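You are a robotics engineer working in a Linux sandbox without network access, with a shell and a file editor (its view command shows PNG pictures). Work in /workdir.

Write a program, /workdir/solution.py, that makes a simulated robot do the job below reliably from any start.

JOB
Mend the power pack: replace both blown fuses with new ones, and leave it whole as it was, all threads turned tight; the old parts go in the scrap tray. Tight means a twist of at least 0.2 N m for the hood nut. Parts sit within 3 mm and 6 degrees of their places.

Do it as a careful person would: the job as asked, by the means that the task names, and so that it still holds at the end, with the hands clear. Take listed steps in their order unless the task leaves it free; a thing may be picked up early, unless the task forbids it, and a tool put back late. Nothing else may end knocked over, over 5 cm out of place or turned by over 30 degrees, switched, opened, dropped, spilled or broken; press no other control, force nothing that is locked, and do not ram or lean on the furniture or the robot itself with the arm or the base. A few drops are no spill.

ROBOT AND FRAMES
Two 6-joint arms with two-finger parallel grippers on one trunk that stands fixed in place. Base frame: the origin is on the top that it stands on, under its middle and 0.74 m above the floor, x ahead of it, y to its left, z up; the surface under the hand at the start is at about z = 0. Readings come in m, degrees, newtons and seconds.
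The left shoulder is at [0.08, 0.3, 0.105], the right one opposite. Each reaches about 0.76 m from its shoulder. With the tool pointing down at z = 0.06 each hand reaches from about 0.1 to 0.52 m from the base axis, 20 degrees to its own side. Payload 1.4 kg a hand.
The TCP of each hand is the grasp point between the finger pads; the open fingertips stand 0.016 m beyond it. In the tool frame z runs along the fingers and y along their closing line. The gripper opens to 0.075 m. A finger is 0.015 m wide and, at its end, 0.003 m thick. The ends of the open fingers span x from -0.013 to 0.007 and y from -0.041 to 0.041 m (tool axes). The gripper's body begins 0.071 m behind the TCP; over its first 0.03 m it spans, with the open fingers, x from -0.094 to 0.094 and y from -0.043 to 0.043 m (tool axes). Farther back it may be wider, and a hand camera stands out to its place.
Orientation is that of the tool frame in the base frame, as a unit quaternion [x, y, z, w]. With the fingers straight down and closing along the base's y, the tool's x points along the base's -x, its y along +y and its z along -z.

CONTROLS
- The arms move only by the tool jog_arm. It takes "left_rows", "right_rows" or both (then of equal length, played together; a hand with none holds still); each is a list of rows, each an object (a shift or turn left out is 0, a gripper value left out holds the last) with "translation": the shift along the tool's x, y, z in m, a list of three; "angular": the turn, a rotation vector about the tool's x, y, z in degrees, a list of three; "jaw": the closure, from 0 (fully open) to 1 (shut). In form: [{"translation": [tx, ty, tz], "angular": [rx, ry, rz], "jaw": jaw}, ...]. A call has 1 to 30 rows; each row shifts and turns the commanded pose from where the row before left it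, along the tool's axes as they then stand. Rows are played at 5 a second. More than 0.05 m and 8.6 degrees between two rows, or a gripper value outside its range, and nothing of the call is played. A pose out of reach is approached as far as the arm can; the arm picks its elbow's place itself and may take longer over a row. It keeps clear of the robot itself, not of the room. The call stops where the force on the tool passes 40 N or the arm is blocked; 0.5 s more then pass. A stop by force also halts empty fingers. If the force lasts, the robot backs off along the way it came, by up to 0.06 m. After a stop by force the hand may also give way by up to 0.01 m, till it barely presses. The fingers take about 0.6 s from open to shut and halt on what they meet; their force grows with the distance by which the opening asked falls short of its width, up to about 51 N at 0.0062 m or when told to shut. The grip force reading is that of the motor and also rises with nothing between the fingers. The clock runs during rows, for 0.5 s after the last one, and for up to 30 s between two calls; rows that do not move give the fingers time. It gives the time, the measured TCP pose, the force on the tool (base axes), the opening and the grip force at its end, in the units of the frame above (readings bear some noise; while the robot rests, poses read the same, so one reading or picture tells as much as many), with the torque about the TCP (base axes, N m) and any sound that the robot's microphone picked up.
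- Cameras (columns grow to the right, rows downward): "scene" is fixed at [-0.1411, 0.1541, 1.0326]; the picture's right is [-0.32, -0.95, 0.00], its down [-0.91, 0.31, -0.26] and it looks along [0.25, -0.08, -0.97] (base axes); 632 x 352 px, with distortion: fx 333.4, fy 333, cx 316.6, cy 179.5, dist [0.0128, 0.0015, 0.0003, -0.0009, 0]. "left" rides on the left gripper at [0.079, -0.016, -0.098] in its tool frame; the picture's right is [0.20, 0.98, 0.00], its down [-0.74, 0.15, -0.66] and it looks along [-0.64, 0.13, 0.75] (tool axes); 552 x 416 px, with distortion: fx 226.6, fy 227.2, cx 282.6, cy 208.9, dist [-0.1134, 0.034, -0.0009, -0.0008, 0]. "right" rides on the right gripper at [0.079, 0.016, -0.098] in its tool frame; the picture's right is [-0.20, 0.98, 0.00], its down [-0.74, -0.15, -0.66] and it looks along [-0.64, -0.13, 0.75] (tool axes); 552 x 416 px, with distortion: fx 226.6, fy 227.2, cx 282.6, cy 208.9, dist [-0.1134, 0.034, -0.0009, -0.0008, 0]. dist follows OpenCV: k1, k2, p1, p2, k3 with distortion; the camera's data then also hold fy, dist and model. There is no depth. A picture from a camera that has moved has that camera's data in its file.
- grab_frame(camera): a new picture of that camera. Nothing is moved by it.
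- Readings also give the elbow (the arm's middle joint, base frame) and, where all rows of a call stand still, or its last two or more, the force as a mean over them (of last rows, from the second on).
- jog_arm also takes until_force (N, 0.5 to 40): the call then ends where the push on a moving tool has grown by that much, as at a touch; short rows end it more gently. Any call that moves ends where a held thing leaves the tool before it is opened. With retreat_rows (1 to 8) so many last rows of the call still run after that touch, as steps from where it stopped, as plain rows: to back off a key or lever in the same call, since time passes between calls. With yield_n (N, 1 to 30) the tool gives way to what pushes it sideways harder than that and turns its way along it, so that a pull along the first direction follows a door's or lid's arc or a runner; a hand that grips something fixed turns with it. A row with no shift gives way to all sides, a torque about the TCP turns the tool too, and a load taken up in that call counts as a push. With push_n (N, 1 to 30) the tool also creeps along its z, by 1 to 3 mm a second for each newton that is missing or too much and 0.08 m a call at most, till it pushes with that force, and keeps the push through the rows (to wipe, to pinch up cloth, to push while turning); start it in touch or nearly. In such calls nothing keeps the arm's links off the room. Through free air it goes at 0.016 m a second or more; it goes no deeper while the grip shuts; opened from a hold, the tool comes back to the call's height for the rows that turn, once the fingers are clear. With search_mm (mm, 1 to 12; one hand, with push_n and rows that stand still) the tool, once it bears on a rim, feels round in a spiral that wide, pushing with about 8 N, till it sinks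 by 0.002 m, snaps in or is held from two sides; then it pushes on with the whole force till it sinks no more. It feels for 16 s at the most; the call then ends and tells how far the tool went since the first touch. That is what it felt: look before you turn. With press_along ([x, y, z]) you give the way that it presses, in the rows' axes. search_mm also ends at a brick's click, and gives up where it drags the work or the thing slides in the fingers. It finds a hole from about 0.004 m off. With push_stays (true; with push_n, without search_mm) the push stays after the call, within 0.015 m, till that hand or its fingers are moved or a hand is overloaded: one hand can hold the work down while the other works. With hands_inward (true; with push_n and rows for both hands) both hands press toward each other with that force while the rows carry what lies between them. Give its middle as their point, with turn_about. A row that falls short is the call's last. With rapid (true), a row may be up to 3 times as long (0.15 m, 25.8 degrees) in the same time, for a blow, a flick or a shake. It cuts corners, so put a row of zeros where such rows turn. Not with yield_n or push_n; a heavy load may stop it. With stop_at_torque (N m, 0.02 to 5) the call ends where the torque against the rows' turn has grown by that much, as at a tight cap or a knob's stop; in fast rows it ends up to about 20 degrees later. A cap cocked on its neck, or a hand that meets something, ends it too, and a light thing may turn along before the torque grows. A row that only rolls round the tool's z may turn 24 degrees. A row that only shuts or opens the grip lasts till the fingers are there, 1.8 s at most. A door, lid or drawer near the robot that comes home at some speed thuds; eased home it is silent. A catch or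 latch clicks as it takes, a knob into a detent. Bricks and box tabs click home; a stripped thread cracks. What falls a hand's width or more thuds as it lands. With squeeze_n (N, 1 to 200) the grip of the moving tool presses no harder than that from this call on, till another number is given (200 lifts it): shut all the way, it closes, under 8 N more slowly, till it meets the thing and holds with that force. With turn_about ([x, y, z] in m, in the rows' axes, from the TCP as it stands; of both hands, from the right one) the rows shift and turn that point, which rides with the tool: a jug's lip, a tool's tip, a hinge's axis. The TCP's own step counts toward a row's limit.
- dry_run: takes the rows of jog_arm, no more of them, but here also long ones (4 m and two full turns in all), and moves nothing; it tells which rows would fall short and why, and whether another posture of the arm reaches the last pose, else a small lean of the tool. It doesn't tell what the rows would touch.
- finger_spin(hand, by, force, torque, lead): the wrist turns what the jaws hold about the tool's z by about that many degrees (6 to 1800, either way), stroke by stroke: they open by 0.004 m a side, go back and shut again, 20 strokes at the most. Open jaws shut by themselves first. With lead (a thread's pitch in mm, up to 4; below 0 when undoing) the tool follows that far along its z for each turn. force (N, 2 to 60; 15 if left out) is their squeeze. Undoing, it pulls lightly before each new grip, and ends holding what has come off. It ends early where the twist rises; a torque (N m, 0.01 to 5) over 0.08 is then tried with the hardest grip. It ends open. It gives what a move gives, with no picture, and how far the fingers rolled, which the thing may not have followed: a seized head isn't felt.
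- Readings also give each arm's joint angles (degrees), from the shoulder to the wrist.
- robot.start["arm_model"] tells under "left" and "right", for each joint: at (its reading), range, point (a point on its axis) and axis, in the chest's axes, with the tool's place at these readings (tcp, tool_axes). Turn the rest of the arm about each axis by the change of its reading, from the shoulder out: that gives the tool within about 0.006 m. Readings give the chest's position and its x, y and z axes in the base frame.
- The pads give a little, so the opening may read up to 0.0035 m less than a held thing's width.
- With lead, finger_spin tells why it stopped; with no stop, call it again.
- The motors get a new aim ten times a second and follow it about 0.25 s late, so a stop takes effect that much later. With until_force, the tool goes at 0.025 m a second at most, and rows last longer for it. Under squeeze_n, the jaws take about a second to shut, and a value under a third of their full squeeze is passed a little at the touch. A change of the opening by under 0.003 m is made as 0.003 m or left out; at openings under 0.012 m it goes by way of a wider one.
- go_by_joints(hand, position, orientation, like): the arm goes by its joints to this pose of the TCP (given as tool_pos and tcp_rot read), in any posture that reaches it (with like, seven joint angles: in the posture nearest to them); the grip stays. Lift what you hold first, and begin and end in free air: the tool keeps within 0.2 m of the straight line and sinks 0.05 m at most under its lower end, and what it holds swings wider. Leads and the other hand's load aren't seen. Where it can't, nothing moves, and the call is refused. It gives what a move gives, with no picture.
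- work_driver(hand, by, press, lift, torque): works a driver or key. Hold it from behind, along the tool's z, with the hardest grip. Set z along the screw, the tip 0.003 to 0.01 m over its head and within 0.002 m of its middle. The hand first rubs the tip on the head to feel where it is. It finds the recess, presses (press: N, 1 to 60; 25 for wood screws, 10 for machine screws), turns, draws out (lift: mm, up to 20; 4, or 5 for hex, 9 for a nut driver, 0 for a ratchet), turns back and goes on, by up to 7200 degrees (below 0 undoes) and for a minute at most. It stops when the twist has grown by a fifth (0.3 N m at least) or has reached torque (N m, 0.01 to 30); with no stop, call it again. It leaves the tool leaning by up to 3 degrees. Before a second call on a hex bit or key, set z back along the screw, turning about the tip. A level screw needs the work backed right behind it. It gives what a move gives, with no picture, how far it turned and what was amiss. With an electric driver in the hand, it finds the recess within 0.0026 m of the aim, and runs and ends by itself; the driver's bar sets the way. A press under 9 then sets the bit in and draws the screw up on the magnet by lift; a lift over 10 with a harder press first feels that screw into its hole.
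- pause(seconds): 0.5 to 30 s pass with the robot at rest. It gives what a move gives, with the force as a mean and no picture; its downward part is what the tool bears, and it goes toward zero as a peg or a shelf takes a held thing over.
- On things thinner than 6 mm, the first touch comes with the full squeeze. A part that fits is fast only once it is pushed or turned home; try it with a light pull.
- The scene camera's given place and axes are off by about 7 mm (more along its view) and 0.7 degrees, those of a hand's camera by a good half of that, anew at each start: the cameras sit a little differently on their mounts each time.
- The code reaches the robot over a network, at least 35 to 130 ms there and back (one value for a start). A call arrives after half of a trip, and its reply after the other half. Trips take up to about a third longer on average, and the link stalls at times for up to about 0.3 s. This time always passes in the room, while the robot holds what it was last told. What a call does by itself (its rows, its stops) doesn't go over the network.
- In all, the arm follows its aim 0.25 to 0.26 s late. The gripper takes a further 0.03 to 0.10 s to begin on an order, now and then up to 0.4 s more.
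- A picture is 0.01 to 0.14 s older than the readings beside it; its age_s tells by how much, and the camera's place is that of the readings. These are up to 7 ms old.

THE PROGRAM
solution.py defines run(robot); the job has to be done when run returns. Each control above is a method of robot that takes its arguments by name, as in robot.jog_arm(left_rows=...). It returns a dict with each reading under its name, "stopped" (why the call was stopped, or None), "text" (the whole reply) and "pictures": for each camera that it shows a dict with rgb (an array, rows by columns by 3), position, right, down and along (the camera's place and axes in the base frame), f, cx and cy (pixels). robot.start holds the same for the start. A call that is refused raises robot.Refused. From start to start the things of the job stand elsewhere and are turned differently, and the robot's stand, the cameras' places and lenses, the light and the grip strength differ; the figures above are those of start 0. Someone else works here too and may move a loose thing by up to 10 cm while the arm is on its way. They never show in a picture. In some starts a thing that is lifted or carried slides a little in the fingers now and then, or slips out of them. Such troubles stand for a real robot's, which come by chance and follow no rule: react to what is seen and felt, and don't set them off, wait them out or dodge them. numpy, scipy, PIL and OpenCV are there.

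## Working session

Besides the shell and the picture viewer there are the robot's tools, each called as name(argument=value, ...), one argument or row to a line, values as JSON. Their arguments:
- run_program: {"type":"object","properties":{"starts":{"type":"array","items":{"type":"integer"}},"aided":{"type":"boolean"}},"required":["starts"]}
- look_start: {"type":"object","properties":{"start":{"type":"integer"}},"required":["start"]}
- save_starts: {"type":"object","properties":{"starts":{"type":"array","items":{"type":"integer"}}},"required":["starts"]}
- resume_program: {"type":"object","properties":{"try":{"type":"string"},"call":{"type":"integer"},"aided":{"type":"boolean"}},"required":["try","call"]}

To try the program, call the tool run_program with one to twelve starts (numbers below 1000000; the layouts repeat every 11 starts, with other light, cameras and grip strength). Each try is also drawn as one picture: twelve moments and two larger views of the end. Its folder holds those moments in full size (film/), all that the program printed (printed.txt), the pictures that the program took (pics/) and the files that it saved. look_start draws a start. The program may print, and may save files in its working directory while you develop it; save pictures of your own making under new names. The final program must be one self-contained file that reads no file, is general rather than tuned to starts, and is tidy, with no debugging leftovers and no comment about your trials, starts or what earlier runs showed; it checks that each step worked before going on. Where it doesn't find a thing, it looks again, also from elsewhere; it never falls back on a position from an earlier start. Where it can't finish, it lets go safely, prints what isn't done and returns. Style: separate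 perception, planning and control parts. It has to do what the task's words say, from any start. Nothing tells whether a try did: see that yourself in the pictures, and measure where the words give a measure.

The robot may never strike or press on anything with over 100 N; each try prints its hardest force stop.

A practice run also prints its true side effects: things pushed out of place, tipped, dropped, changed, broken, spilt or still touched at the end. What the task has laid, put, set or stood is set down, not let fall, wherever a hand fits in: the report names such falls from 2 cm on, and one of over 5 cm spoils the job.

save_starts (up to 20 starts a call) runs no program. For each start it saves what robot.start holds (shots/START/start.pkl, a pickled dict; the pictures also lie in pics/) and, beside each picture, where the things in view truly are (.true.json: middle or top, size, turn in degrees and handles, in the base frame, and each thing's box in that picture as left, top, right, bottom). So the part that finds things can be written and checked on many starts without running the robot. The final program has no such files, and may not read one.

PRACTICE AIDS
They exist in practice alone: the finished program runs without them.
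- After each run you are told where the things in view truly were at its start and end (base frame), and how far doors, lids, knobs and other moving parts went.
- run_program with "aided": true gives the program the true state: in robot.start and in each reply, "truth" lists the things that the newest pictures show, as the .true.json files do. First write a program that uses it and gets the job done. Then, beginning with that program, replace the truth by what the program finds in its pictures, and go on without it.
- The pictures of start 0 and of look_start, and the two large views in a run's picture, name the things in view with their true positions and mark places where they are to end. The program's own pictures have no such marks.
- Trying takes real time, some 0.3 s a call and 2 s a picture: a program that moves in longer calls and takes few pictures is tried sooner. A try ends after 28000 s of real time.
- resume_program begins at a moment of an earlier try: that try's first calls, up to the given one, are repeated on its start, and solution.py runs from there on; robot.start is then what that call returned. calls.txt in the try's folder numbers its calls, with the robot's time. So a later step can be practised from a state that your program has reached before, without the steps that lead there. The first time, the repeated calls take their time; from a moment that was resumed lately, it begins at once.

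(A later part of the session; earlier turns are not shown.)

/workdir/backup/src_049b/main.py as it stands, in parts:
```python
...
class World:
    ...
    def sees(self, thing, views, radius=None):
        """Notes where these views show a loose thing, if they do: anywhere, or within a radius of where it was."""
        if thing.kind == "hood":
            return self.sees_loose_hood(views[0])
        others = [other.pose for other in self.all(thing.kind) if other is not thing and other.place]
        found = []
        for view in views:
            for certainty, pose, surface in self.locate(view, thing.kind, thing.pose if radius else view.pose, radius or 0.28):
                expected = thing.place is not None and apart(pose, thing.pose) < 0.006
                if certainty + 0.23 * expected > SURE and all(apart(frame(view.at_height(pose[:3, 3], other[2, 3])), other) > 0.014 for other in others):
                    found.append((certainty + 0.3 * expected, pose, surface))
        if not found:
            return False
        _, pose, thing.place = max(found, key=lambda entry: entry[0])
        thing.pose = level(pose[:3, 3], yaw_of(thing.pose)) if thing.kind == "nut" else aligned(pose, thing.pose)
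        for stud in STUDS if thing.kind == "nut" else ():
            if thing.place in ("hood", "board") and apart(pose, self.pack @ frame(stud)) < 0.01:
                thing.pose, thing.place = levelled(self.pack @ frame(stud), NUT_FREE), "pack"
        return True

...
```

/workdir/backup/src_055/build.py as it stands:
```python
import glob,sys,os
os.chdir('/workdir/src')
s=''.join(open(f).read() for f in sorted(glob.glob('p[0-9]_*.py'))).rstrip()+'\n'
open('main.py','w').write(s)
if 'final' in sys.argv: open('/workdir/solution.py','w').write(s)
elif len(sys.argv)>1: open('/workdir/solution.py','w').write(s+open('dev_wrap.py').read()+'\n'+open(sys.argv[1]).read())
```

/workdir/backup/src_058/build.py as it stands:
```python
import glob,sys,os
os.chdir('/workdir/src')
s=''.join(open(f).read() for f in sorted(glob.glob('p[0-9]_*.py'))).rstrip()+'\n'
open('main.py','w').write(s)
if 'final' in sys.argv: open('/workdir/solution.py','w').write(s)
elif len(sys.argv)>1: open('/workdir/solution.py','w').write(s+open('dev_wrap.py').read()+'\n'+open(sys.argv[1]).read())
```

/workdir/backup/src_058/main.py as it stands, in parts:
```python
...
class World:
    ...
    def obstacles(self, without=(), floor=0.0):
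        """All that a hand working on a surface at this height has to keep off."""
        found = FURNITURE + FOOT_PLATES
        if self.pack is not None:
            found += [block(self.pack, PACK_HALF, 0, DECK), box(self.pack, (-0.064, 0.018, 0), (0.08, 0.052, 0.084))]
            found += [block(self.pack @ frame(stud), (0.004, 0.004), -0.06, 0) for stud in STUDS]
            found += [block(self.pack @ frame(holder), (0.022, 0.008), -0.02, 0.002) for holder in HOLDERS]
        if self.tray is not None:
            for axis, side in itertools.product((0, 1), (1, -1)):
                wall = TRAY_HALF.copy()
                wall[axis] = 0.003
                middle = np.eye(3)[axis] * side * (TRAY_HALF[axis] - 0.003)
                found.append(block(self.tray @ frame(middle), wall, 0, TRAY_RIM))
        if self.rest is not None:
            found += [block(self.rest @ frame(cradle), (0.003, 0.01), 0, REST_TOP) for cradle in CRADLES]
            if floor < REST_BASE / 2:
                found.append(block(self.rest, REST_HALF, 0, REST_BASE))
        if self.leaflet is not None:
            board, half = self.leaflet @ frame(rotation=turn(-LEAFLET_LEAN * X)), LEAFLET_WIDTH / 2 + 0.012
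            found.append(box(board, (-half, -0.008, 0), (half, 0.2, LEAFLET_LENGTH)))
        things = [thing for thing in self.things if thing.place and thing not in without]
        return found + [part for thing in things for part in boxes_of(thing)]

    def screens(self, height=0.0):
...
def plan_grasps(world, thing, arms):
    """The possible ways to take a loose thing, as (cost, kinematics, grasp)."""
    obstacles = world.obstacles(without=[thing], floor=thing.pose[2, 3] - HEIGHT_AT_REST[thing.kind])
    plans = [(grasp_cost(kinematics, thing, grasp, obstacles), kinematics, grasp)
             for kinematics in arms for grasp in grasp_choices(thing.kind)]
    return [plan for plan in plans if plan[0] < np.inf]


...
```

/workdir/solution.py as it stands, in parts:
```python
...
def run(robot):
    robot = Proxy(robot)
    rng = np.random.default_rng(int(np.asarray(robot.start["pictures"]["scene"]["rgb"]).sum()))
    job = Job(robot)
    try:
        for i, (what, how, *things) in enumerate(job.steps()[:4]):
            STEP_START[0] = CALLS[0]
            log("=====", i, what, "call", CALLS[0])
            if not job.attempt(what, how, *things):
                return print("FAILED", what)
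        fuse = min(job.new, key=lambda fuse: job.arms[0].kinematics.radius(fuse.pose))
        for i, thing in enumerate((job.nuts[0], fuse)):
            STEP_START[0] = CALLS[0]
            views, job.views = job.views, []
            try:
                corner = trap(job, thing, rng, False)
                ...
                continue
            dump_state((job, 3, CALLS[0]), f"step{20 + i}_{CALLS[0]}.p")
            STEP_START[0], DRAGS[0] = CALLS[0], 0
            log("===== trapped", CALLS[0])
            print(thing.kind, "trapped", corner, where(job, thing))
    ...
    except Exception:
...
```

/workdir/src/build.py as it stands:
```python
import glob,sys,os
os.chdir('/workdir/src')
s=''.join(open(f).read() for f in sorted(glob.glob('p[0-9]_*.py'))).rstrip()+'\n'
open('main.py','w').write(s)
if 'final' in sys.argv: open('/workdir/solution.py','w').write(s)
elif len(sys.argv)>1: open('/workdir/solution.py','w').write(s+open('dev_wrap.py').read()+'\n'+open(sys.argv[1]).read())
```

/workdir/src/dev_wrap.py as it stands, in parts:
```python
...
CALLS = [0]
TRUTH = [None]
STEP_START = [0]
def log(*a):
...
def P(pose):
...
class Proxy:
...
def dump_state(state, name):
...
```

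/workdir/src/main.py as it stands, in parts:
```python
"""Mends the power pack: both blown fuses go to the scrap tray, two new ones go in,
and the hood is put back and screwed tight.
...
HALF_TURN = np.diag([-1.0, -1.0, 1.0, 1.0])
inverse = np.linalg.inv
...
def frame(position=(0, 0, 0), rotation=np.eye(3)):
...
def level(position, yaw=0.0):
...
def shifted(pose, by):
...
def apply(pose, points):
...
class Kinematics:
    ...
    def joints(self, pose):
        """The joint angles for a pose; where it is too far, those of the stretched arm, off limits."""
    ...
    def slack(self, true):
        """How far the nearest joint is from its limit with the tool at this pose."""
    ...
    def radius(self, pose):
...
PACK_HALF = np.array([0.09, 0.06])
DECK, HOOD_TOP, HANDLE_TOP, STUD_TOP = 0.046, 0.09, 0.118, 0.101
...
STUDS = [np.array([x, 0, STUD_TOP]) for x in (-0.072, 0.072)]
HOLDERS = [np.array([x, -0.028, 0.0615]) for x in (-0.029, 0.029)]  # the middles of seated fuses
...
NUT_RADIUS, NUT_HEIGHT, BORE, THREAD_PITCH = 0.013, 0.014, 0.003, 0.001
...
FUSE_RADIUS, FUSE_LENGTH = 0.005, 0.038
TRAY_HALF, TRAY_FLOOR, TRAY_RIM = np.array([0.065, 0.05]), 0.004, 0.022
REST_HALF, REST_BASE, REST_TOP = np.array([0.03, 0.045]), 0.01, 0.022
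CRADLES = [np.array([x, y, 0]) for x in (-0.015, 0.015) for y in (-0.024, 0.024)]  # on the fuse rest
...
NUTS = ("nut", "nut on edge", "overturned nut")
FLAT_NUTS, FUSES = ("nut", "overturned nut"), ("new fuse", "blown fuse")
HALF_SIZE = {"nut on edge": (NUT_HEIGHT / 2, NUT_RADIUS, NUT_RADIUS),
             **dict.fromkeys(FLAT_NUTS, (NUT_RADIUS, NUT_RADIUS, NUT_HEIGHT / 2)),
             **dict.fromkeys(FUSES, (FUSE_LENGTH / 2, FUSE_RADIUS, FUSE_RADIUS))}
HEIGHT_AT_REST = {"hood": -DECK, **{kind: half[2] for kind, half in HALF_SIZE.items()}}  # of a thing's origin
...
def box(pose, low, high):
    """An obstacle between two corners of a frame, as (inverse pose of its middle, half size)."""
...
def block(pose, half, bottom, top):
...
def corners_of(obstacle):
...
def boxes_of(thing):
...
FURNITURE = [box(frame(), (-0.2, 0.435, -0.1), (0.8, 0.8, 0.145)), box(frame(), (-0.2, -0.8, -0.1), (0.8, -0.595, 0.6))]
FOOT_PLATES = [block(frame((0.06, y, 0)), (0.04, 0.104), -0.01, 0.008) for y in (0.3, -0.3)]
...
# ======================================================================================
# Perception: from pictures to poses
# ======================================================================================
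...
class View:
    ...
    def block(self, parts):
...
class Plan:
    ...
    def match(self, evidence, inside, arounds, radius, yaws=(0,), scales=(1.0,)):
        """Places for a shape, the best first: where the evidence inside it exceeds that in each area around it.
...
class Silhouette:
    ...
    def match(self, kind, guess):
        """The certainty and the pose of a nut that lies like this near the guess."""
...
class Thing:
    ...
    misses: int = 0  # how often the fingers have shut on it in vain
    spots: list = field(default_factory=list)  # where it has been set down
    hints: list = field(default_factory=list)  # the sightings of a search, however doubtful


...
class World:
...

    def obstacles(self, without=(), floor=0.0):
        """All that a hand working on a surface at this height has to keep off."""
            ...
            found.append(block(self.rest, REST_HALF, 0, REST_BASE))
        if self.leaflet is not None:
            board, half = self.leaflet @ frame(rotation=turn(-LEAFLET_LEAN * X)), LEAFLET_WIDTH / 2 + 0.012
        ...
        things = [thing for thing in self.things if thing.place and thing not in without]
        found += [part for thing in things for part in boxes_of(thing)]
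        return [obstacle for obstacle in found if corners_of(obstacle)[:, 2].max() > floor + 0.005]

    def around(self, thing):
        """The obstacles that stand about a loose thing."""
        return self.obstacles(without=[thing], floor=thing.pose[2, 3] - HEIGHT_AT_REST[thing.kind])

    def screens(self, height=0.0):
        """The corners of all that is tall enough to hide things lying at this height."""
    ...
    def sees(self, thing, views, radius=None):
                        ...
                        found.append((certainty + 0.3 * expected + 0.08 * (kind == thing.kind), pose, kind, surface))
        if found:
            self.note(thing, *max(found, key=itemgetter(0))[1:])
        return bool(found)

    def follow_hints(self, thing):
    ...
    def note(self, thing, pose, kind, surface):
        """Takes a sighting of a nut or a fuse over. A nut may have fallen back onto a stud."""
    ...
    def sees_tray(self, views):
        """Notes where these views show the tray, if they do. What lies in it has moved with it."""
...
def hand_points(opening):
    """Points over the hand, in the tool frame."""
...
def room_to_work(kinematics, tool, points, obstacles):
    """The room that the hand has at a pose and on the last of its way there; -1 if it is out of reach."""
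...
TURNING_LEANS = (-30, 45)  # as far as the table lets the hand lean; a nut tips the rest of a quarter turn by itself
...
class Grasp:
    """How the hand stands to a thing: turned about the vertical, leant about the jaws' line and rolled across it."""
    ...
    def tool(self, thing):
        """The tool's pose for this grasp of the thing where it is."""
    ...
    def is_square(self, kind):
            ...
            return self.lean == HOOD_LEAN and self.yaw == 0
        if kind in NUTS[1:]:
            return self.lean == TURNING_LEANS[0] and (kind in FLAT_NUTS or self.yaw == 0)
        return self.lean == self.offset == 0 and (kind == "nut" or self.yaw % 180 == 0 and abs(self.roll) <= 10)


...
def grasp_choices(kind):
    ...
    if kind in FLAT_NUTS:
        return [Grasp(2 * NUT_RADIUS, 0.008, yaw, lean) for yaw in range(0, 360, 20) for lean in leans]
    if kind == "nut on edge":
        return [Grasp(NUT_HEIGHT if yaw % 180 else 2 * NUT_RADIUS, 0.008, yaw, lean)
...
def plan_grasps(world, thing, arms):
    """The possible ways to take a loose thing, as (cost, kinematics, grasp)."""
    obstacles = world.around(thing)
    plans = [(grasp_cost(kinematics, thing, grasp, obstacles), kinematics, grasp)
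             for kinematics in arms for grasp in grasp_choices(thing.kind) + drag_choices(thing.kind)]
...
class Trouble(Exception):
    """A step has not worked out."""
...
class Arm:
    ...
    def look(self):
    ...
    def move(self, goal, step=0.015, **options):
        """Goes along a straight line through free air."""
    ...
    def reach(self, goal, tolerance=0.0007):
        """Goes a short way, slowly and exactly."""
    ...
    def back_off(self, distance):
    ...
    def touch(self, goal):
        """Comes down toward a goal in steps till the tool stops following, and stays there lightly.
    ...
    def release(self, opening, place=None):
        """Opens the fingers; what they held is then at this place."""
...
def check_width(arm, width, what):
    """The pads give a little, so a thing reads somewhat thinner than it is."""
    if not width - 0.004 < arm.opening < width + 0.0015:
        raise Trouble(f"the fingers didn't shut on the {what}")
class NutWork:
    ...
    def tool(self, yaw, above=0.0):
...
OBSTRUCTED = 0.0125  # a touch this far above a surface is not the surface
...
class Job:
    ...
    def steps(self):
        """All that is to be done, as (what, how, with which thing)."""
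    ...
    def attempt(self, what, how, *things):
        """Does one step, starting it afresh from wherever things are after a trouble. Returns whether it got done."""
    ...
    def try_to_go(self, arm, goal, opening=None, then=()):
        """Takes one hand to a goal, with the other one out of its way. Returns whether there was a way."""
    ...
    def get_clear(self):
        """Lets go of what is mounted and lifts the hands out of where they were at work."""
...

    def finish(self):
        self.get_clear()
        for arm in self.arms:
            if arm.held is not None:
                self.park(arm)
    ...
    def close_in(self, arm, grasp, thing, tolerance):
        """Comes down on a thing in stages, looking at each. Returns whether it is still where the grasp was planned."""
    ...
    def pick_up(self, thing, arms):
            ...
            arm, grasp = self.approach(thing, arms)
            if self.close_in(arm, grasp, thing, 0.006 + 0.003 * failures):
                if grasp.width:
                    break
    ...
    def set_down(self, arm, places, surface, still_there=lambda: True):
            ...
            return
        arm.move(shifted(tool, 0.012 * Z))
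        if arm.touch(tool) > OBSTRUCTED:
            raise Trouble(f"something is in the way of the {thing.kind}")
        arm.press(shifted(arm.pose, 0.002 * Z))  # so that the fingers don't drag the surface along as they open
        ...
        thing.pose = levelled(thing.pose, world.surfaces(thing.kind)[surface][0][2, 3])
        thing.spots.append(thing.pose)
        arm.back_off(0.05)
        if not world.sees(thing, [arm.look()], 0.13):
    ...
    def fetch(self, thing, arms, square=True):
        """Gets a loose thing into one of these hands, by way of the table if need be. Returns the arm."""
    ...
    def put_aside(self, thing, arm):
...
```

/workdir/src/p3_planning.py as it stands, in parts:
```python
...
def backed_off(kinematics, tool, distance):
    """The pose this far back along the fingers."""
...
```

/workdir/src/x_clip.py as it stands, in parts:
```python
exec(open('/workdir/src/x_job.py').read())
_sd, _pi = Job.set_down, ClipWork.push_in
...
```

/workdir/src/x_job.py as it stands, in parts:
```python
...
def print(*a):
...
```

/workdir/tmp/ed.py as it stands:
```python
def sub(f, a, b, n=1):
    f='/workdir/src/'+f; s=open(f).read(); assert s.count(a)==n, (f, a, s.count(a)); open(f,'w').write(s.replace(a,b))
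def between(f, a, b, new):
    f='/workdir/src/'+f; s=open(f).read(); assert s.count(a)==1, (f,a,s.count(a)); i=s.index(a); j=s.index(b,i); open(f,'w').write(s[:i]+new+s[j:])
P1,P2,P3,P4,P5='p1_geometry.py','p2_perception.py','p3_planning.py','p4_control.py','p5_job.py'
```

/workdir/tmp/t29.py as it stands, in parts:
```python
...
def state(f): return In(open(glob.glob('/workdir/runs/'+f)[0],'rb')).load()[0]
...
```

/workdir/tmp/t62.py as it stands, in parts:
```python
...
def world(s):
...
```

```bash
cd /workdir; grep -A7 "touch -> -1.5" runs/059_start80/log.txt | head -9 | cut -c1-150; python3 - <<'EOF'
import glob,re,collections,numpy as np
W=collections.defaultdict(list)
for f in glob.glob('runs/04[89]_*/log.txt')+glob.glob('runs/05[0-7]_*/log.txt'):
    for l in open(f):
        m=re.match(r'#\d+ . grip<(\w+)<(\w+).* w([\d.]+) g(\d+)',l)
        if m: W[m.group(1)].append(float(m.group(3)))
for k,v in W.items():
    c=collections.Counter(np.round(np.array(v)*2)/2);print(k,sorted((float(a),b) for a,b in c.items()))
EOF
```

```text
   touch -> -1.5 0.01s
#186 l press<press<drag 2 (165.9 200.3 31.8 y-1 t0.2) lag -0.1 -0.0 -4.7 / 0.0 Fz 4.9 Tz 0.01 w6.3 g0  
#187 l press<press<drag 8 (170.5 195.1 32.1 y-1 t3.3) lag 10.8 -10.1 -4.7 / 0.3 Fz 5.1 Tz -0.01 w6.5 g1  
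#188 l stop_pressing<drag<drag 2 (170.1 196.4 32.6 y-1 t3.8) lag 0.3 -1.3 -0.5 / 0.0 Fz 0.4 Tz 0.01 w6.3 g0  
   DRAG Grasp(width=0, gap=0.003, yaw=180, lean=0, roll=0.0, offset=0.0) [171, 197, 11]/32/0 [184, 163, 11]/-90/0 aim (181.0 184.6 11.0 | yaw 179.3 ti
#189 l press<press<move 5 (173.2 195.4 71.2 y-1 t3.8) lag -0.8 -0.3 1.3 / 0.0 Fz -1.3 Tz -0.03 w6.3 g0  
#191 l go<try_to_go<approach 6 (180.4 187.5 68.5 y-40 t0.3) lag -0.2 -2.1 1.1 / -0.3 Fz 0.0 Tz -0.02 w42.3 g0  
   approach -> ('left', Grasp(width=0.026, gap=0.008, yaw=140, lean=0, roll=0.0, offset=0.0)) 0.88s
--
regrip [(24.0, 13), (24.5, 352), (25.0, 237)]
take_hold [(0.0, 1), (8.5, 61), (9.0, 13), (13.5, 32), (14.0, 1), (24.5, 16), (25.0, 22), (37.0, 5)]
pull [(8.5, 32), (9.0, 10)]
```

```bash
cd /workdir/src; cp ../backup/src_058/p[2345]_*.py .; PYTHONPATH=/workdir/tmp python3 - <<'EOF'
from ed import *
between(P2,'''    def obstacles(self, without=(), floor=0.0):''','''        if self.leaflet is not None:''','''    def obstacles(self, without=(), floor=0.0, tray_wall=(0.006, 0.0)):
        """All that a hand working on a surface at this height has to keep off.
        The tray's wall is taken to reach so far inward and outward from its outer face."""
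        found = FURNITURE + FOOT_PLATES
        if self.pack is not None:
            found += [block(self.pack, PACK_HALF, 0, DECK), box(self.pack, (-0.064, 0.018, 0), (0.08, 0.052, 0.084))]
            found += [block(self.pack @ frame(stud), (0.004, 0.004), -0.06, 0) for stud in STUDS]
            found += [block(self.pack @ frame(holder), (0.022, 0.008), -0.02, 0.002) for holder in HOLDERS]
        if self.tray is not None:
            inner, outer = TRAY_HALF - tray_wall[0], TRAY_HALF + tray_wall[1]
            for tray, corner in itertools.product((self.tray, self.tray @ HALF_TURN), np.diag(inner + outer) - outer):
                found.append(box(tray, (*corner, -0.02), (*outer, TRAY_RIM)))
        if self.rest is not None:
            found += [block(self.rest @ frame(cradle), (0.003, 0.01), 0, REST_TOP) for cradle in CRADLES]
            found.append(block(self.rest, REST_HALF, 0, REST_BASE))
''')
sub(P2,'''        return found + [part for thing in things for part in boxes_of(thing)]
''','''        found += [part for thing in things for part in boxes_of(thing)]
        return [obstacle for obstacle in found if corners_of(obstacle)[:, 2].max() > floor + 0.005]

    def around(self, thing):
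        """The obstacles to grasping a loose thing. Neither finger may be on the other side of the tray's wall."""
        tray_wall = (TRAY_WALL, 0.015) if thing.place == "tray" else (0.02, 0.0)
        return self.obstacles([thing], thing.pose[2, 3] - HEIGHT_AT_REST[thing.kind], tray_wall)
''',1)
sub(P1,'TRAY_HALF, TRAY_FLOOR, TRAY_RIM = np.array([0.065, 0.05]), 0.004, 0.022','TRAY_HALF, TRAY_FLOOR, TRAY_RIM, TRAY_WALL = np.array([0.065, 0.05]), 0.004, 0.022, 0.003',1)
sub(P2,'''        if found:
            self.note(thing, *max(found, key=itemgetter(0))[1:])
        return bool(found)
''','''        if not found:
            return False
        _, pose, kind, surface = max(found, key=itemgetter(0))
        if surface == "tray":  # it slides at the lightest touch
            self.sees_tray(views)
        self.note(thing, pose, kind, surface)
        return True
''',1)
sub(P3,'''        if kind in NUTS[1:]:
            return self.lean == TURNING_LEANS[0] and (kind in FLAT_NUTS or self.yaw == 0)
        return self.lean == self.offset == 0 and (kind == "nut" or self.yaw % 180 == 0 and abs(self.roll) <= 10)
''','''        if kind in NUTS[1:]:
            return self.lean == TURNING_LEANS[0] and self.offset == 0 and (kind in FLAT_NUTS or self.yaw == 0)
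        return self.lean == self.offset == 0 and (kind == "nut" or self.yaw % 180 == 0 and abs(self.roll) <= 10)
''',1)
sub(P3,'''        return [Grasp(2 * NUT_RADIUS, 0.008, yaw, lean) for yaw in range(0, 360, 20) for lean in leans]
''','''        in_corner = itertools.product(range(0, 360, 10), (0, 20, -20), (0.006, 0.01))
        return ([Grasp(2 * NUT_RADIUS, 0.008, yaw, lean) for yaw in range(0, 360, 20) for lean in leans]
                + [Grasp(2 * NUT_RADIUS, 0.003, yaw, lean, 0, offset) for yaw, lean, offset in in_corner])
''',1)
sub(P3,'''    obstacles = world.obstacles(without=[thing], floor=thing.pose[2, 3] - HEIGHT_AT_REST[thing.kind])
''','''    obstacles = world.around(thing)
''',1)
sub(P4,'if not width - 0.004 < arm.opening < width + 0.0015:','if not width - 0.004 < arm.opening < width + 0.0003:',1)
sub(P5,'''    def finish(self):
        for arm in self.arms:
''','''    def finish(self):
        self.get_clear()
        for arm in self.arms:
''',1)
sub(P5,'''            if self.close_in(arm, grasp, thing, 0.006 + 0.003 * failures):
''','''            if self.close_in(arm, grasp, thing, (0.001 if thing.place == "tray" else 0.006) + 0.003 * failures):
''',1)
sub(P5,'''        arm.move(shifted(tool, 0.012 * Z))
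        if arm.touch(tool) > OBSTRUCTED:
''','''        thing.spots.append(tool @ arm.hold)
        arm.move(shifted(tool, 0.012 * Z))
        if arm.touch(tool) > OBSTRUCTED:
''',1)
sub(P5,'''        thing.spots.append(thing.pose)
''','',1)
sub(P2,'# where it has been set down','# where a hand has come down with it',1)
EOF
python3 build.py; awk 'length>120' main.py; grep -n "TRAY_WALL" p1_geometry.py; cd ../tmp; cat > t151.py <<'EOF'
from t29 import *
job=state('059_start79/step20*');w=job.world;n=job.nuts[0]
w.tray=level((0.19,0.155,0),-90)
print([ (corners_of(o).min(0)*1e3).round().tolist()+(corners_of(o).max(0)*1e3).round().tolist() for o in w.around(n)[10:14]])
for c in ((1,1),(1,-1),(-1,1),(-1,-1)):
  for off in (0,0.002,0.005):
    n.pose=w.tray@level((*(np.array(c)*(TRAY_HALF-0.016-off)),0.011),13);t0=time.process_time()
    pl=sorted(plan_grasps(w,n,[a.kinematics for a in job.arms]),key=lambda p:p[0])
    print(c,off,P(n.pose)[:14],len(pl),'%.1fs'%(time.process_time()-t0),['%.0f %s y%d l%d o%d room %.1f'%(co,'l' if k.sign>0 else 'r',g.yaw,g.lean,g.offset*1e3,1e3*room_to_work(k,g.tool(n),hand_points(g.opening),w.around(n))) for co,k,g in pl[:3]])
EOF
python3 t151.py
```

```text
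181:TRAY_HALF, TRAY_FLOOR, TRAY_RIM, TRAY_WALL = np.array([0.065, 0.05]), 0.004, 0.022, 0.003
[[125.0, 217.0, -20.0, 255.0, 235.0, 22.0], [125.0, 75.0, -20.0, 143.0, 235.0, 22.0], [74.0, 127.0, 0.0, 94.0, 134.0, 22.0], [26.0, 125.0, 0.0, 46.0, 132.0, 22.0]]
(1, 1) 0 (224.0 106.0 1 10 1.3s ['155 r y210 l0 o10 room -0.4', '179 r y220 l0 o10 room -2.0', '192 r y210 l0 o6 room -3.1']
(1, 1) 0.002 (222.0 108.0 1 22 1.3s ['132 r y210 l0 o10 room 1.6', '149 r y220 l0 o10 room 0.0', '162 r y210 l0 o6 room -1.1']
(1, 1) 0.005 (219.0 111.0 1 75 1.3s ['123 r y210 l0 o10 room 3.5', '127 r y210 l0 o6 room 1.6', '130 r y220 l0 o10 room 2.1']
(1, -1) 0 (156.0 106.0 1 13 1.3s ['131 l y120 l0 o10 room -0.4', '149 r y120 l0 o10 room -0.4', '155 l y130 l0 o10 room -2.0']
(1, -1) 0.002 (158.0 108.0 1 30 1.3s ['107 l y120 l0 o10 room 1.6', '124 l y130 l0 o10 room 0.0', '126 r y120 l0 o10 room 1.6']
(1, -1) 0.005 (161.0 111.0 1 90 1.4s ['97 l y120 l0 o10 room 3.5', '102 l y120 l0 o6 room 1.6', '104 l y120 l-20 o10 room 3.2']
(-1, 1) 0 (224.0 204.0 1 11 0.9s ['130 l y300 l0 o10 room -0.4', '153 l y310 l0 o10 room -2.0', '157 l y300 l-20 o10 room -1.8']
(-1, 1) 0.002 (222.0 202.0 1 24 1.0s ['106 l y300 l0 o10 room 1.6', '123 l y310 l0 o10 room 0.0', '127 l y300 l-20 o10 room 0.2']
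(-1, 1) 0.005 (219.0 199.0 1 67 1.0s ['97 l y300 l0 o10 room 3.5', '102 l y300 l0 o6 room 1.6', '103 l y310 l0 o10 room 2.1']
(-1, -1) 0 (156.0 204.0 1 4 1.0s ['153 l y30 l-20 o10 room -1.8', '170 l y40 l-20 o10 room -2.9', '179 l y20 l-20 o10 room -3.5']
(-1, -1) 0.002 (158.0 202.0 1 12 1.1s ['123 l y30 l-20 o10 room 0.2', '140 l y40 l-20 o10 room -0.9', '149 l y20 l-20 o10 room -1.5']
(-1, -1) 0.005 (161.0 199.0 1 56 1.0s ['100 l y30 l-20 o10 room 3.2', '106 l y40 l-20 o10 room 2.1', '109 l y20 l-20 o10 room 1.5']
```

```bash
cd /workdir/src; cat > x_corner.py <<'EOF'
exec(open('/workdir/src/x_job.py').read())


def where(job, thing):
    name = "nut" if thing.kind in NUTS else thing.kind
    tray = [o for o in TRUTH[0] or [] if o["name"] == "scrap tray" and "centre" in o]
    near = [o for o in TRUTH[0] or [] if name in o["name"] and "centre" in o]
    near.sort(key=lambda o: np.linalg.norm(np.array(o["centre"]) - thing.pose[:3, 3]))
    if not tray or not near:
        return "?"
    rel = apply(inverse(level(tray[0]["centre"], tray[0]["yaw"])), near[0]["centre"]) * 1e3 + [0, 0, 11]
    return "rel %s t%s tray %s" % (rel.round().astype(int).tolist(), near[0]["tilt"], [round(x * 1e3) for x in tray[0]["centre"][:2]])


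def trap(job, thing, corner, margin):
    world, arm = job.world, job.arms[0]
    half = np.array(HALF_SIZE[thing.kind][:2])
    job.fetch(thing, [arm], square=thing.kind in NUTS)
    for again in (0, 1):
        spot = (TRAY_HALF - 0.003 - margin - half) * corner
        yaws = range(0, 360, 30) if thing.kind in NUTS else (0, 180)
        tools = [world.tray @ level((*spot, TRAY_RIM + 0.003 + HEIGHT_AT_REST[thing.kind]), yaw) @ inverse(arm.hold) for yaw in yaws]
        tools.sort(key=lambda t: -min(arm.kinematics.slack(t), 30) + 0.1 * abs(arm.kinematics.joints(t)[5]))
        tool = next((t for t in tools[:4] if arm.kinematics.slack(t) > 4 and job.try_to_go(arm, backed_off(arm.kinematics, t, 0.02), then=[t])), None)
        if tool is None:
            raise Trouble("no way")
        if not again:
            world.sees_tray([arm.look()])
    arm.reach(tool)
    arm.release(arm.opening + 0.008)
    arm.back_off(0.05)
    arm.look()


def run(robot):
    robot = Proxy(robot)
    rng = np.random.default_rng(int(np.asarray(robot.start["pictures"]["scene"]["rgb"]).sum()))
    job = Job(robot)
    try:
        for i, (what, how, *things) in enumerate(job.steps()[:4]):
            STEP_START[0] = CALLS[0]
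            log("=====", i, what, "call", CALLS[0])
            if not job.attempt(what, how, *things):
                return print("FAILED", what)
        fuse = min(job.new, key=lambda fuse: job.arms[0].kinematics.radius(fuse.pose))
        corners = rng.permutation([(1, 1), (1, -1), (-1, 1), (-1, -1)])
        for i, thing in enumerate((job.nuts[0], job.nuts[0], fuse)):
            STEP_START[0] = CALLS[0]
            views, job.views = job.views, []
            try:
                trap(job, thing, corners[i], rng.uniform(0.001, 0.0035))
            except Trouble as trouble:
                print("no trap", thing.kind, trouble)
                job.attempt("finish", job.finish)
                continue
            dump_state((job, 3, CALLS[0]), f"step{20 + i}_{CALLS[0]}.p")
            STEP_START[0] = CALLS[0]
            log("===== trapped", CALLS[0])
            print(thing.kind, where(job, thing))
            ok = job.attempt("free it", lambda: job.put_aside(thing, job.arms[0]))
            print(" freed", ok)
            if not ok:
                break
        job.attempt("finish", job.finish)
    except Exception:
        print(traceback.format_exc()[-400:])
EOF
python3 build.py x_corner.py
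```

```text
(no output)
```

run_program(
  starts=[88,89,90,91,92,93,94,95],
  aided=true,
)

```text
start 88: the program ran to its end; ended at 674 s after 497 calls; force stops 0; side effects: none; picture: runs/060_start88/film.png
truly, at the start (base frame, m): power pack hood middle [0.135, -0.06, 0.082], turned -90.0 degrees; new fuse middle [0.0, 0.119, 0.005], turned -70.0 degrees; new fuse middle [0.125, -0.19, 0.005], turned 124.0 degrees; hood nut middle [0.135, 0.012, 0.097], turned -90.0 degrees; hood nut middle [0.135, -0.132, 0.097], turned -90.0 degrees; scrap tray top [0.19, 0.155, 0.004], turned -90.0 degrees; scrap tray middle [0.19, 0.155, 0.011], turned -90.0 degrees; power pack leaflet middle [0.43, -0.016, 0.133], turned -107.0 degrees; nail brush middle [0.46, 0.62, 0.137], turned -10.0 degrees; power pack chassis middle [0.135, -0.06, 0.051], turned -90.0 degrees; safety goggles middle [0.3, 0.66, 0.157], turned -75.0 degrees; fuse rest middle [0.065, 0.145, 0.011], turned -90.0 degrees; cross screwdriver middle [0.62, 0.64, 0.135], turned -70.0 degrees
truly, at the end (base frame, m): power pack hood middle [0.135, -0.06, 0.082], turned -90.0 degrees; new fuse middle [0.153, 0.116, 0.009], turned 90.0 degrees; new fuse middle [0.125, -0.19, 0.005], turned 124.0 degrees; hood nut middle [0.301, 0.117, 0.007], turned 133.0 degrees; hood nut middle [0.135, -0.132, 0.097], turned -90.0 degrees; scrap tray top [0.19, 0.156, 0.004], turned -90.0 degrees; scrap tray middle [0.19, 0.156, 0.011], turned -90.0 degrees; safety goggles middle [0.3, 0.66, 0.157], turned -75.0 degrees; fuse rest middle [0.065, 0.145, 0.011], turned -90.0 degrees; power pack chassis middle [0.135, -0.06, 0.051], turned -90.0 degrees; nail brush middle [0.46, 0.62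, 0.137], turned -10.0 degrees; power pack leaflet middle [0.43, -0.016, 0.133], turned -107.0 degrees
#316 nut rel [-49, -26, 11] t0 tray [190, 155]
#354  freed True
#394 nut rel [-46, 32, 11] t0 tray [190, 156]
#430  freed True
#470 new fuse rel [40, -37, 9] t1 tray [190, 156]
#473 Trying to free it: no hand gets at the new fuse.
#478 Trying to free it: no hand gets at the new fuse.
#483 Trying to free it: no hand gets at the new fuse.
#488 Trying to free it: no hand gets at the new fuse.
#493 Trying to free it: no hand gets at the new fuse.
#493  freed False

start 89: the program ran to its end; ended at 458 s after 325 calls; force stops 0; side effects: none; picture: runs/060_start89/film.png
truly, at the start (base frame, m): power pack hood middle [0.135, -0.06, 0.082], turned -90.0 degrees; new fuse middle [0.013, 0.094, 0.015], turned 46.0 degrees; new fuse middle [0.114, 0.076, 0.005], turned -61.0 degrees; hood nut middle [0.135, 0.012, 0.097], turned -90.0 degrees; hood nut middle [0.135, -0.132, 0.097], turned -90.0 degrees; scrap tray top [0.19, 0.155, 0.004], turned -90.0 degrees; scrap tray middle [0.19, 0.155, 0.011], turned -90.0 degrees; nail brush middle [0.46, 0.62, 0.137], turned -10.0 degrees; power pack leaflet middle [0.4, -0.181, 0.133], turned -105.0 degrees; safety goggles middle [0.3, 0.66, 0.157], turned -75.0 degrees; cross screwdriver middle [0.62, 0.64, 0.135], turned -70.0 degrees; power pack chassis middle [0.135, -0.06, 0.051], turned -90.0 degrees; fuse rest middle [0.025, 0.108, 0.011], turned -120.0 degrees
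truly, at the end (base frame, m): power pack hood middle [0.135, -0.06, 0.082], turned -90.0 degrees; new fuse middle [0.231, 0.2, 0.009], turned -91.0 degrees; new fuse middle [0.319, 0.215, 0.005], turned -90.0 degrees; hood nut middle [0.318, 0.115, 0.007], turned -60.0 degrees; hood nut middle [0.135, -0.132, 0.097], turned -90.0 degrees; scrap tray top [0.19, 0.161, 0.004], turned -91.0 degrees; power pack leaflet middle [0.4, -0.181, 0.133], turned -105.0 degrees; scrap tray middle [0.19, 0.161, 0.011], turned -91.0 degrees; safety goggles middle [0.3, 0.66, 0.157], turned -75.0 degrees; power pack chassis middle [0.135, -0.06, 0.051], turned -90.0 degrees; nail brush middle [0.46, 0.62, 0.137], turned -10.0 degrees; fuse rest middle [0.023, 0.106, 0.011], turned -120.0 degrees
#151 nut rel [-49, -32, 11] t0 tray [190, 158]
#187  freed True
#213 nut rel [47, -32, 11] t0 tray [189, 161]
#252  freed True
#289 new fuse rel [-40, 41, 9] t1 tray [188, 160]
#320  freed True

start 90: the program ran to its end; ended at 517 s after 371 calls; force stops 1, the hardest at 40 N; side effects: none; picture: runs/060_start90/film.png
truly, at the start (base frame, m): power pack hood middle [0.135, -0.06, 0.082], turned -90.0 degrees; new fuse middle [0.126, 0.053, 0.005], turned 0.0 degrees; new fuse middle [0.265, -0.063, 0.005], turned -125.0 degrees; hood nut middle [0.135, 0.012, 0.097], turned -90.0 degrees; hood nut middle [0.135, -0.132, 0.097], turned -90.0 degrees; scrap tray top [0.19, 0.155, 0.004], turned -90.0 degrees; power pack leaflet middle [0.451, -0.097, 0.133], turned -89.0 degrees; scrap tray middle [0.19, 0.155, 0.011], turned -90.0 degrees; power pack chassis middle [0.135, -0.06, 0.051], turned -90.0 degrees; nail brush middle [0.46, 0.62, 0.137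], turned -10.0 degrees; safety goggles middle [0.3, 0.66, 0.157], turned -75.0 degrees; fuse rest middle [0.065, 0.145, 0.011], turned -90.0 degrees; cross screwdriver middle [0.62, 0.64, 0.135], turned -70.0 degrees
truly, at the end (base frame, m): power pack hood middle [0.135, -0.06, 0.082], turned -90.0 degrees; new fuse middle [0.31, 0.173, 0.005], turned -91.0 degrees; new fuse middle [0.265, -0.063, 0.005], turned -125.0 degrees; hood nut middle [0.309, 0.254, 0.007], turned 60.0 degrees; hood nut middle [0.135, -0.132, 0.097], turned -90.0 degrees; scrap tray top [0.19, 0.153, 0.004], turned -91.0 degrees; scrap tray middle [0.19, 0.153, 0.011], turned -91.0 degrees; safety goggles middle [0.3, 0.66, 0.157], turned -75.0 degrees; fuse rest middle [0.065, 0.145, 0.011], turned -90.0 degrees; power pack leaflet middle [0.451, -0.097, 0.133], turned -89.0 degrees; nail brush middle [0.46, 0.62, 0.137], turned -10.0 degrees; power pack chassis middle [0.135, -0.06, 0.051], turned -90.0 degrees
#160 nut rel [47, 33, 11] t0 tray [190, 155]
#231  freed True
#261 nut rel [-45, 31, 11] t0 tray [190, 155]
#295  freed True
#326 new fuse rel [41, -33, 9] t84 tray [192, 153]
#366  freed True

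start 91: the program ran to its end; ended at 482 s after 339 calls; force stops 1, the hardest at 44 N; side effects: none; picture: runs/060_start91/film.png
truly, at the start (base frame, m): power pack hood middle [0.135, -0.06, 0.082], turned -90.0 degrees; new fuse middle [0.245, -0.027, 0.005], turned -121.0 degrees; new fuse middle [-0.022, 0.178, 0.005], turned -136.0 degrees; hood nut middle [0.135, 0.012, 0.097], turned -90.0 degrees; hood nut middle [0.135, -0.132, 0.097], turned -90.0 degrees; scrap tray top [0.19, 0.155, 0.004], turned -90.0 degrees; power pack leaflet middle [0.449, -0.09, 0.133], turned -85.0 degrees; scrap tray middle [0.19, 0.155, 0.011], turned -90.0 degrees; power pack chassis middle [0.135, -0.06, 0.051], turned -90.0 degrees; nail brush middle [0.46, 0.62, 0.137], turned -10.0 degrees; safety goggles middle [0.3, 0.66, 0.157], turned -75.0 degrees; fuse rest middle [0.065, 0.145, 0.011], turned -90.0 degrees; cross screwdriver middle [0.62, 0.64, 0.135], turned -70.0 degrees
truly, at the end (base frame, m): power pack hood middle [0.135, -0.06, 0.082], turned -90.0 degrees; new fuse middle [0.245, -0.027, 0.005], turned -121.0 degrees; new fuse middle [0.331, 0.236, 0.005], turned 1.0 degrees; hood nut middle [0.306, 0.156, 0.007], turned -128.0 degrees; hood nut middle [0.135, -0.132, 0.097], turned -90.0 degrees; scrap tray top [0.191, 0.153, 0.004], turned -90.0 degrees; scrap tray middle [0.191, 0.153, 0.011], turned -90.0 degrees; safety goggles middle [0.3, 0.66, 0.157], turned -75.0 degrees; fuse rest middle [0.065, 0.145, 0.011], turned -90.0 degrees; power pack leaflet middle [0.449, -0.09, 0.133], turned -85.0 degrees; nail brush middle [0.46, 0.62, 0.137], turned -10.0 degrees; power pack chassis middle [0.135, -0.06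, 0.051], turned -90.0 degrees
#156 nut rel [-47, 31, 11] t0 tray [190, 155]
#193  freed True
#220 nut rel [47, 31, 11] t0 tray [191, 155]
#293  freed True
#322 no trap new fuse the left hand met something

start 92: the program ran to its end; ended at 533 s after 359 calls; force stops 0; side effects: none; picture: runs/060_start92/film.png
truly, at the start (base frame, m): power pack hood middle [0.135, -0.06, 0.082], turned -90.0 degrees; new fuse middle [0.218, 0.065, 0.005], turned -172.0 degrees; new fuse middle [0.039, -0.117, 0.005], turned -156.0 degrees; hood nut middle [0.135, 0.012, 0.097], turned -90.0 degrees; hood nut middle [0.135, -0.132, 0.097], turned -90.0 degrees; scrap tray top [0.19, 0.155, 0.004], turned -90.0 degrees; scrap tray middle [0.19, 0.155, 0.011], turned -90.0 degrees; nail brush middle [0.46, 0.62, 0.137], turned -10.0 degrees; power pack leaflet middle [0.411, -0.056, 0.133], turned -98.0 degrees; fuse rest middle [0.065, 0.145, 0.011], turned -90.0 degrees; safety goggles middle [0.3, 0.66, 0.157], turned -75.0 degrees; cross screwdriver middle [0.62, 0.64, 0.135], turned -70.0 degrees; power pack chassis middle [0.135, -0.06, 0.051], turned -90.0 degrees
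truly, at the end (base frame, m): power pack hood middle [0.135, -0.06, 0.082], turned -90.0 degrees; new fuse middle [0.23, 0.195, 0.009], turned 91.0 degrees; new fuse middle [0.039, -0.117, 0.005], turned -156.0 degrees; hood nut middle [0.298, 0.12, 0.007], turned -44.0 degrees; hood nut middle [0.135, -0.132, 0.097], turned -90.0 degrees; scrap tray top [0.19, 0.155, 0.004], turned -90.0 degrees; scrap tray middle [0.19, 0.155, 0.011], turned -90.0 degrees; safety goggles middle [0.3, 0.66, 0.157], turned -75.0 degrees; fuse rest middle [0.065, 0.145, 0.011], turned -90.0 degrees; power pack leaflet middle [0.411, -0.056, 0.133], turned -98.0 degrees; power pack chassis middle [0.135, -0.06, 0.051], turned -90.0 degrees
#152 nut rel [44, -27, 11] t0 tray [190, 155]
#188  freed True
#214 nut rel [47, 31, 11] t0 tray [190, 155]
#303  freed True
#332 new fuse rel [-40, 40, 9] t5 tray [190, 155]
#335 Trying to free it: no hand gets at the new fuse.
#340 Trying to free it: no hand gets at the new fuse.
#345 Trying to free it: no hand gets at the new fuse.
#350 Trying to free it: no hand gets at the new fuse.
#355 Trying to free it: no hand gets at the new fuse.
#355  freed False

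start 93: the program ran to its end; ended at 772 s after 520 calls; force stops 0; side effects: none; picture: runs/060_start93/film.png
truly, at the start (base frame, m): power pack hood middle [0.135, -0.06, 0.082], turned -90.0 degrees; new fuse middle [0.105, 0.092, 0.005], turned 162.0 degrees; new fuse middle [-0.012, 0.201, 0.005], turned 103.0 degrees; hood nut middle [0.135, 0.012, 0.097], turned -90.0 degrees; scrap tray top [0.19, 0.155, 0.004], turned -90.0 degrees; power pack leaflet middle [0.433, -0.06, 0.133], turned -75.0 degrees; scrap tray middle [0.19, 0.155, 0.011], turned -90.0 degrees; power pack chassis middle [0.135, -0.06, 0.051], turned -90.0 degrees; nail brush middle [0.46, 0.62, 0.137], turned -10.0 degrees; safety goggles middle [0.3, 0.66, 0.157], turned -75.0 degrees; fuse rest middle [0.065, 0.145, 0.011], turned -90.0 degrees; cross screwdriver middle [0.62, 0.64, 0.135], turned -70.0 degrees
truly, at the end (base frame, m): power pack hood middle [0.135, -0.06, 0.082], turned -90.0 degrees; new fuse middle [0.105, 0.092, 0.005], turned 162.0 degrees; new fuse middle [0.324, 0.207, 0.005], turned -123.0 degrees; hood nut middle [0.311, 0.266, 0.007], turned 86.0 degrees; scrap tray top [0.179, 0.166, 0.004], turned -90.0 degrees; scrap tray middle [0.179, 0.166, 0.011], turned -90.0 degrees; safety goggles middle [0.3, 0.66, 0.157], turned -75.0 degrees; fuse rest middle [0.065, 0.145, 0.011], turned -90.0 degrees; power pack chassis middle [0.135, -0.06, 0.051], turned -90.0 degrees; nail brush middle [0.46, 0.62, 0.137], turned -10.0 degrees; power pack leaflet middle [0.433, -0.06, 0.133], turned -75.0 degrees
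#162 nut rel [46, 30, 11] t0 tray [190, 155]
#198 Trying to free it: the fingers didn't shut on the nut.
#252 Trying to free it: the fingers didn't shut on the nut.
#327  freed True
#356 nut rel [46, -31, 11] t0 tray [176, 164]
#392  freed True
#421 new fuse rel [-42, 35, 9] t54 tray [176, 164]
#515  freed True

start 94: the program ran to its end; ended at 544 s after 392 calls; force stops 0; side effects: none; picture: runs/060_start94/film.png
truly, at the start (base frame, m): power pack hood middle [0.135, -0.06, 0.082], turned -90.0 degrees; new fuse middle [0.0, 0.2, 0.005], turned 114.0 degrees; new fuse middle [0.1, 0.066, 0.005], turned 141.0 degrees; hood nut middle [0.135, 0.012, 0.097], turned -90.0 degrees; hood nut middle [0.135, -0.132, 0.097], turned -90.0 degrees; scrap tray top [0.19, 0.155, 0.004], turned -90.0 degrees; scrap tray middle [0.19, 0.155, 0.011], turned -90.0 degrees; power pack leaflet middle [0.454, -0.019, 0.133], turned -76.0 degrees; nail brush middle [0.46, 0.62, 0.137], turned -10.0 degrees; power pack chassis middle [0.135, -0.06, 0.051], turned -90.0 degrees; fuse rest middle [0.065, 0.145, 0.011], turned -90.0 degrees; cross screwdriver middle [0.62, 0.64, 0.135], turned -70.0 degrees
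truly, at the end (base frame, m): power pack hood middle [0.135, -0.06, 0.082], turned -90.0 degrees; new fuse middle [0.261, 0.02, 0.005], turned -58.0 degrees; new fuse middle [0.1, 0.066, 0.005], turned 141.0 degrees; hood nut middle [0.297, 0.303, 0.007], turned -87.0 degrees; hood nut middle [0.135, -0.132, 0.097], turned -90.0 degrees; scrap tray top [0.189, 0.158, 0.004], turned -88.0 degrees; scrap tray middle [0.189, 0.158, 0.011], turned -88.0 degrees; fuse rest middle [0.065, 0.145, 0.011], turned -90.0 degrees; power pack chassis middle [0.135, -0.06, 0.051], turned -90.0 degrees; power pack leaflet middle [0.486, -0.004, 0.133], turned -81.0 degrees
#160 nut rel [45, -26, 11] t0 tray [190, 155]
#199  freed True
#234 nut rel [-48, 33, 11] t0 tray [191, 154]
#274  freed True
#317 new fuse rel [40, 39, 9] t2 tray [193, 155]
#339 Trying to free it: no hand gets at the new fuse.
#387  freed True

start 95: the program ran to its end; ended at 630 s after 448 calls; force stops 0; side effects: pp scrap was pushed out of place; picture: runs/060_start95/film.png
truly, at the start (base frame, m): power pack hood middle [0.135, -0.06, 0.082], turned -90.0 degrees; new fuse middle [0.255, -0.035, 0.005], turned 23.0 degrees; new fuse middle [0.092, 0.106, 0.005], turned 86.0 degrees; hood nut middle [0.135, 0.012, 0.097], turned -90.0 degrees; hood nut middle [0.135, -0.132, 0.097], turned -90.0 degrees; scrap tray top [0.19, 0.155, 0.004], turned -90.0 degrees; power pack leaflet middle [0.428, -0.133, 0.133], turned -81.0 degrees; scrap tray middle [0.19, 0.155, 0.011], turned -90.0 degrees; power pack chassis middle [0.135, -0.06, 0.051], turned -90.0 degrees; nail brush middle [0.46, 0.62, 0.137], turned -10.0 degrees; safety goggles middle [0.3, 0.66, 0.157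], turned -75.0 degrees; fuse rest middle [0.056, 0.157, 0.011], turned -88.0 degrees; cross screwdriver middle [0.62, 0.64, 0.135], turned -70.0 degrees
truly, at the end (base frame, m): power pack hood middle [0.135, -0.06, 0.082], turned -90.0 degrees; new fuse middle [0.255, -0.035, 0.005], turned 23.0 degrees; new fuse middle [0.085, 0.105, 0.005], turned 88.0 degrees; hood nut middle [0.25, 0.04, 0.007], turned -92.0 degrees; hood nut middle [0.135, -0.132, 0.097], turned -90.0 degrees; scrap tray top [0.145, 0.184, 0.004], turned -95.0 degrees; power pack chassis middle [0.135, -0.06, 0.051], turned -90.0 degrees; scrap tray middle [0.145, 0.184, 0.011], turned -95.0 degrees; fuse rest middle [0.043, 0.162, 0.011], turned -92.0 degrees; power pack leaflet middle [0.428, -0.133, 0.133], turned -81.0 degrees
#159 nut rel [44, 32, 11] t0 tray [190, 155]
#218 Trying to free it: the fingers didn't shut on the nut.
#270 Trying to free it: the nut slipped out of the fingers.
#340 Trying to free it: the fingers didn't shut on the nut.
#398 Trying to free it: the fingers didn't shut on the nut.
#448 ^^^^^^^^^^^^^^^^^^^^^^^^^^^^^^^^^^^^^^^^^^^^^^^^^^^^^^^^^^
  File "solution.py", line 2459, in play
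    return _play(self, aims, opening, **options)
  File "solution.py", line 1558, in play
    reply = self.robot.jog_arm(**{f"{self.side}_rows": rows}, **options)
  File "solution.py", line 2438, in call
    raise RuntimeError("too many calls in this step")
RuntimeError: too many calls in this step
```

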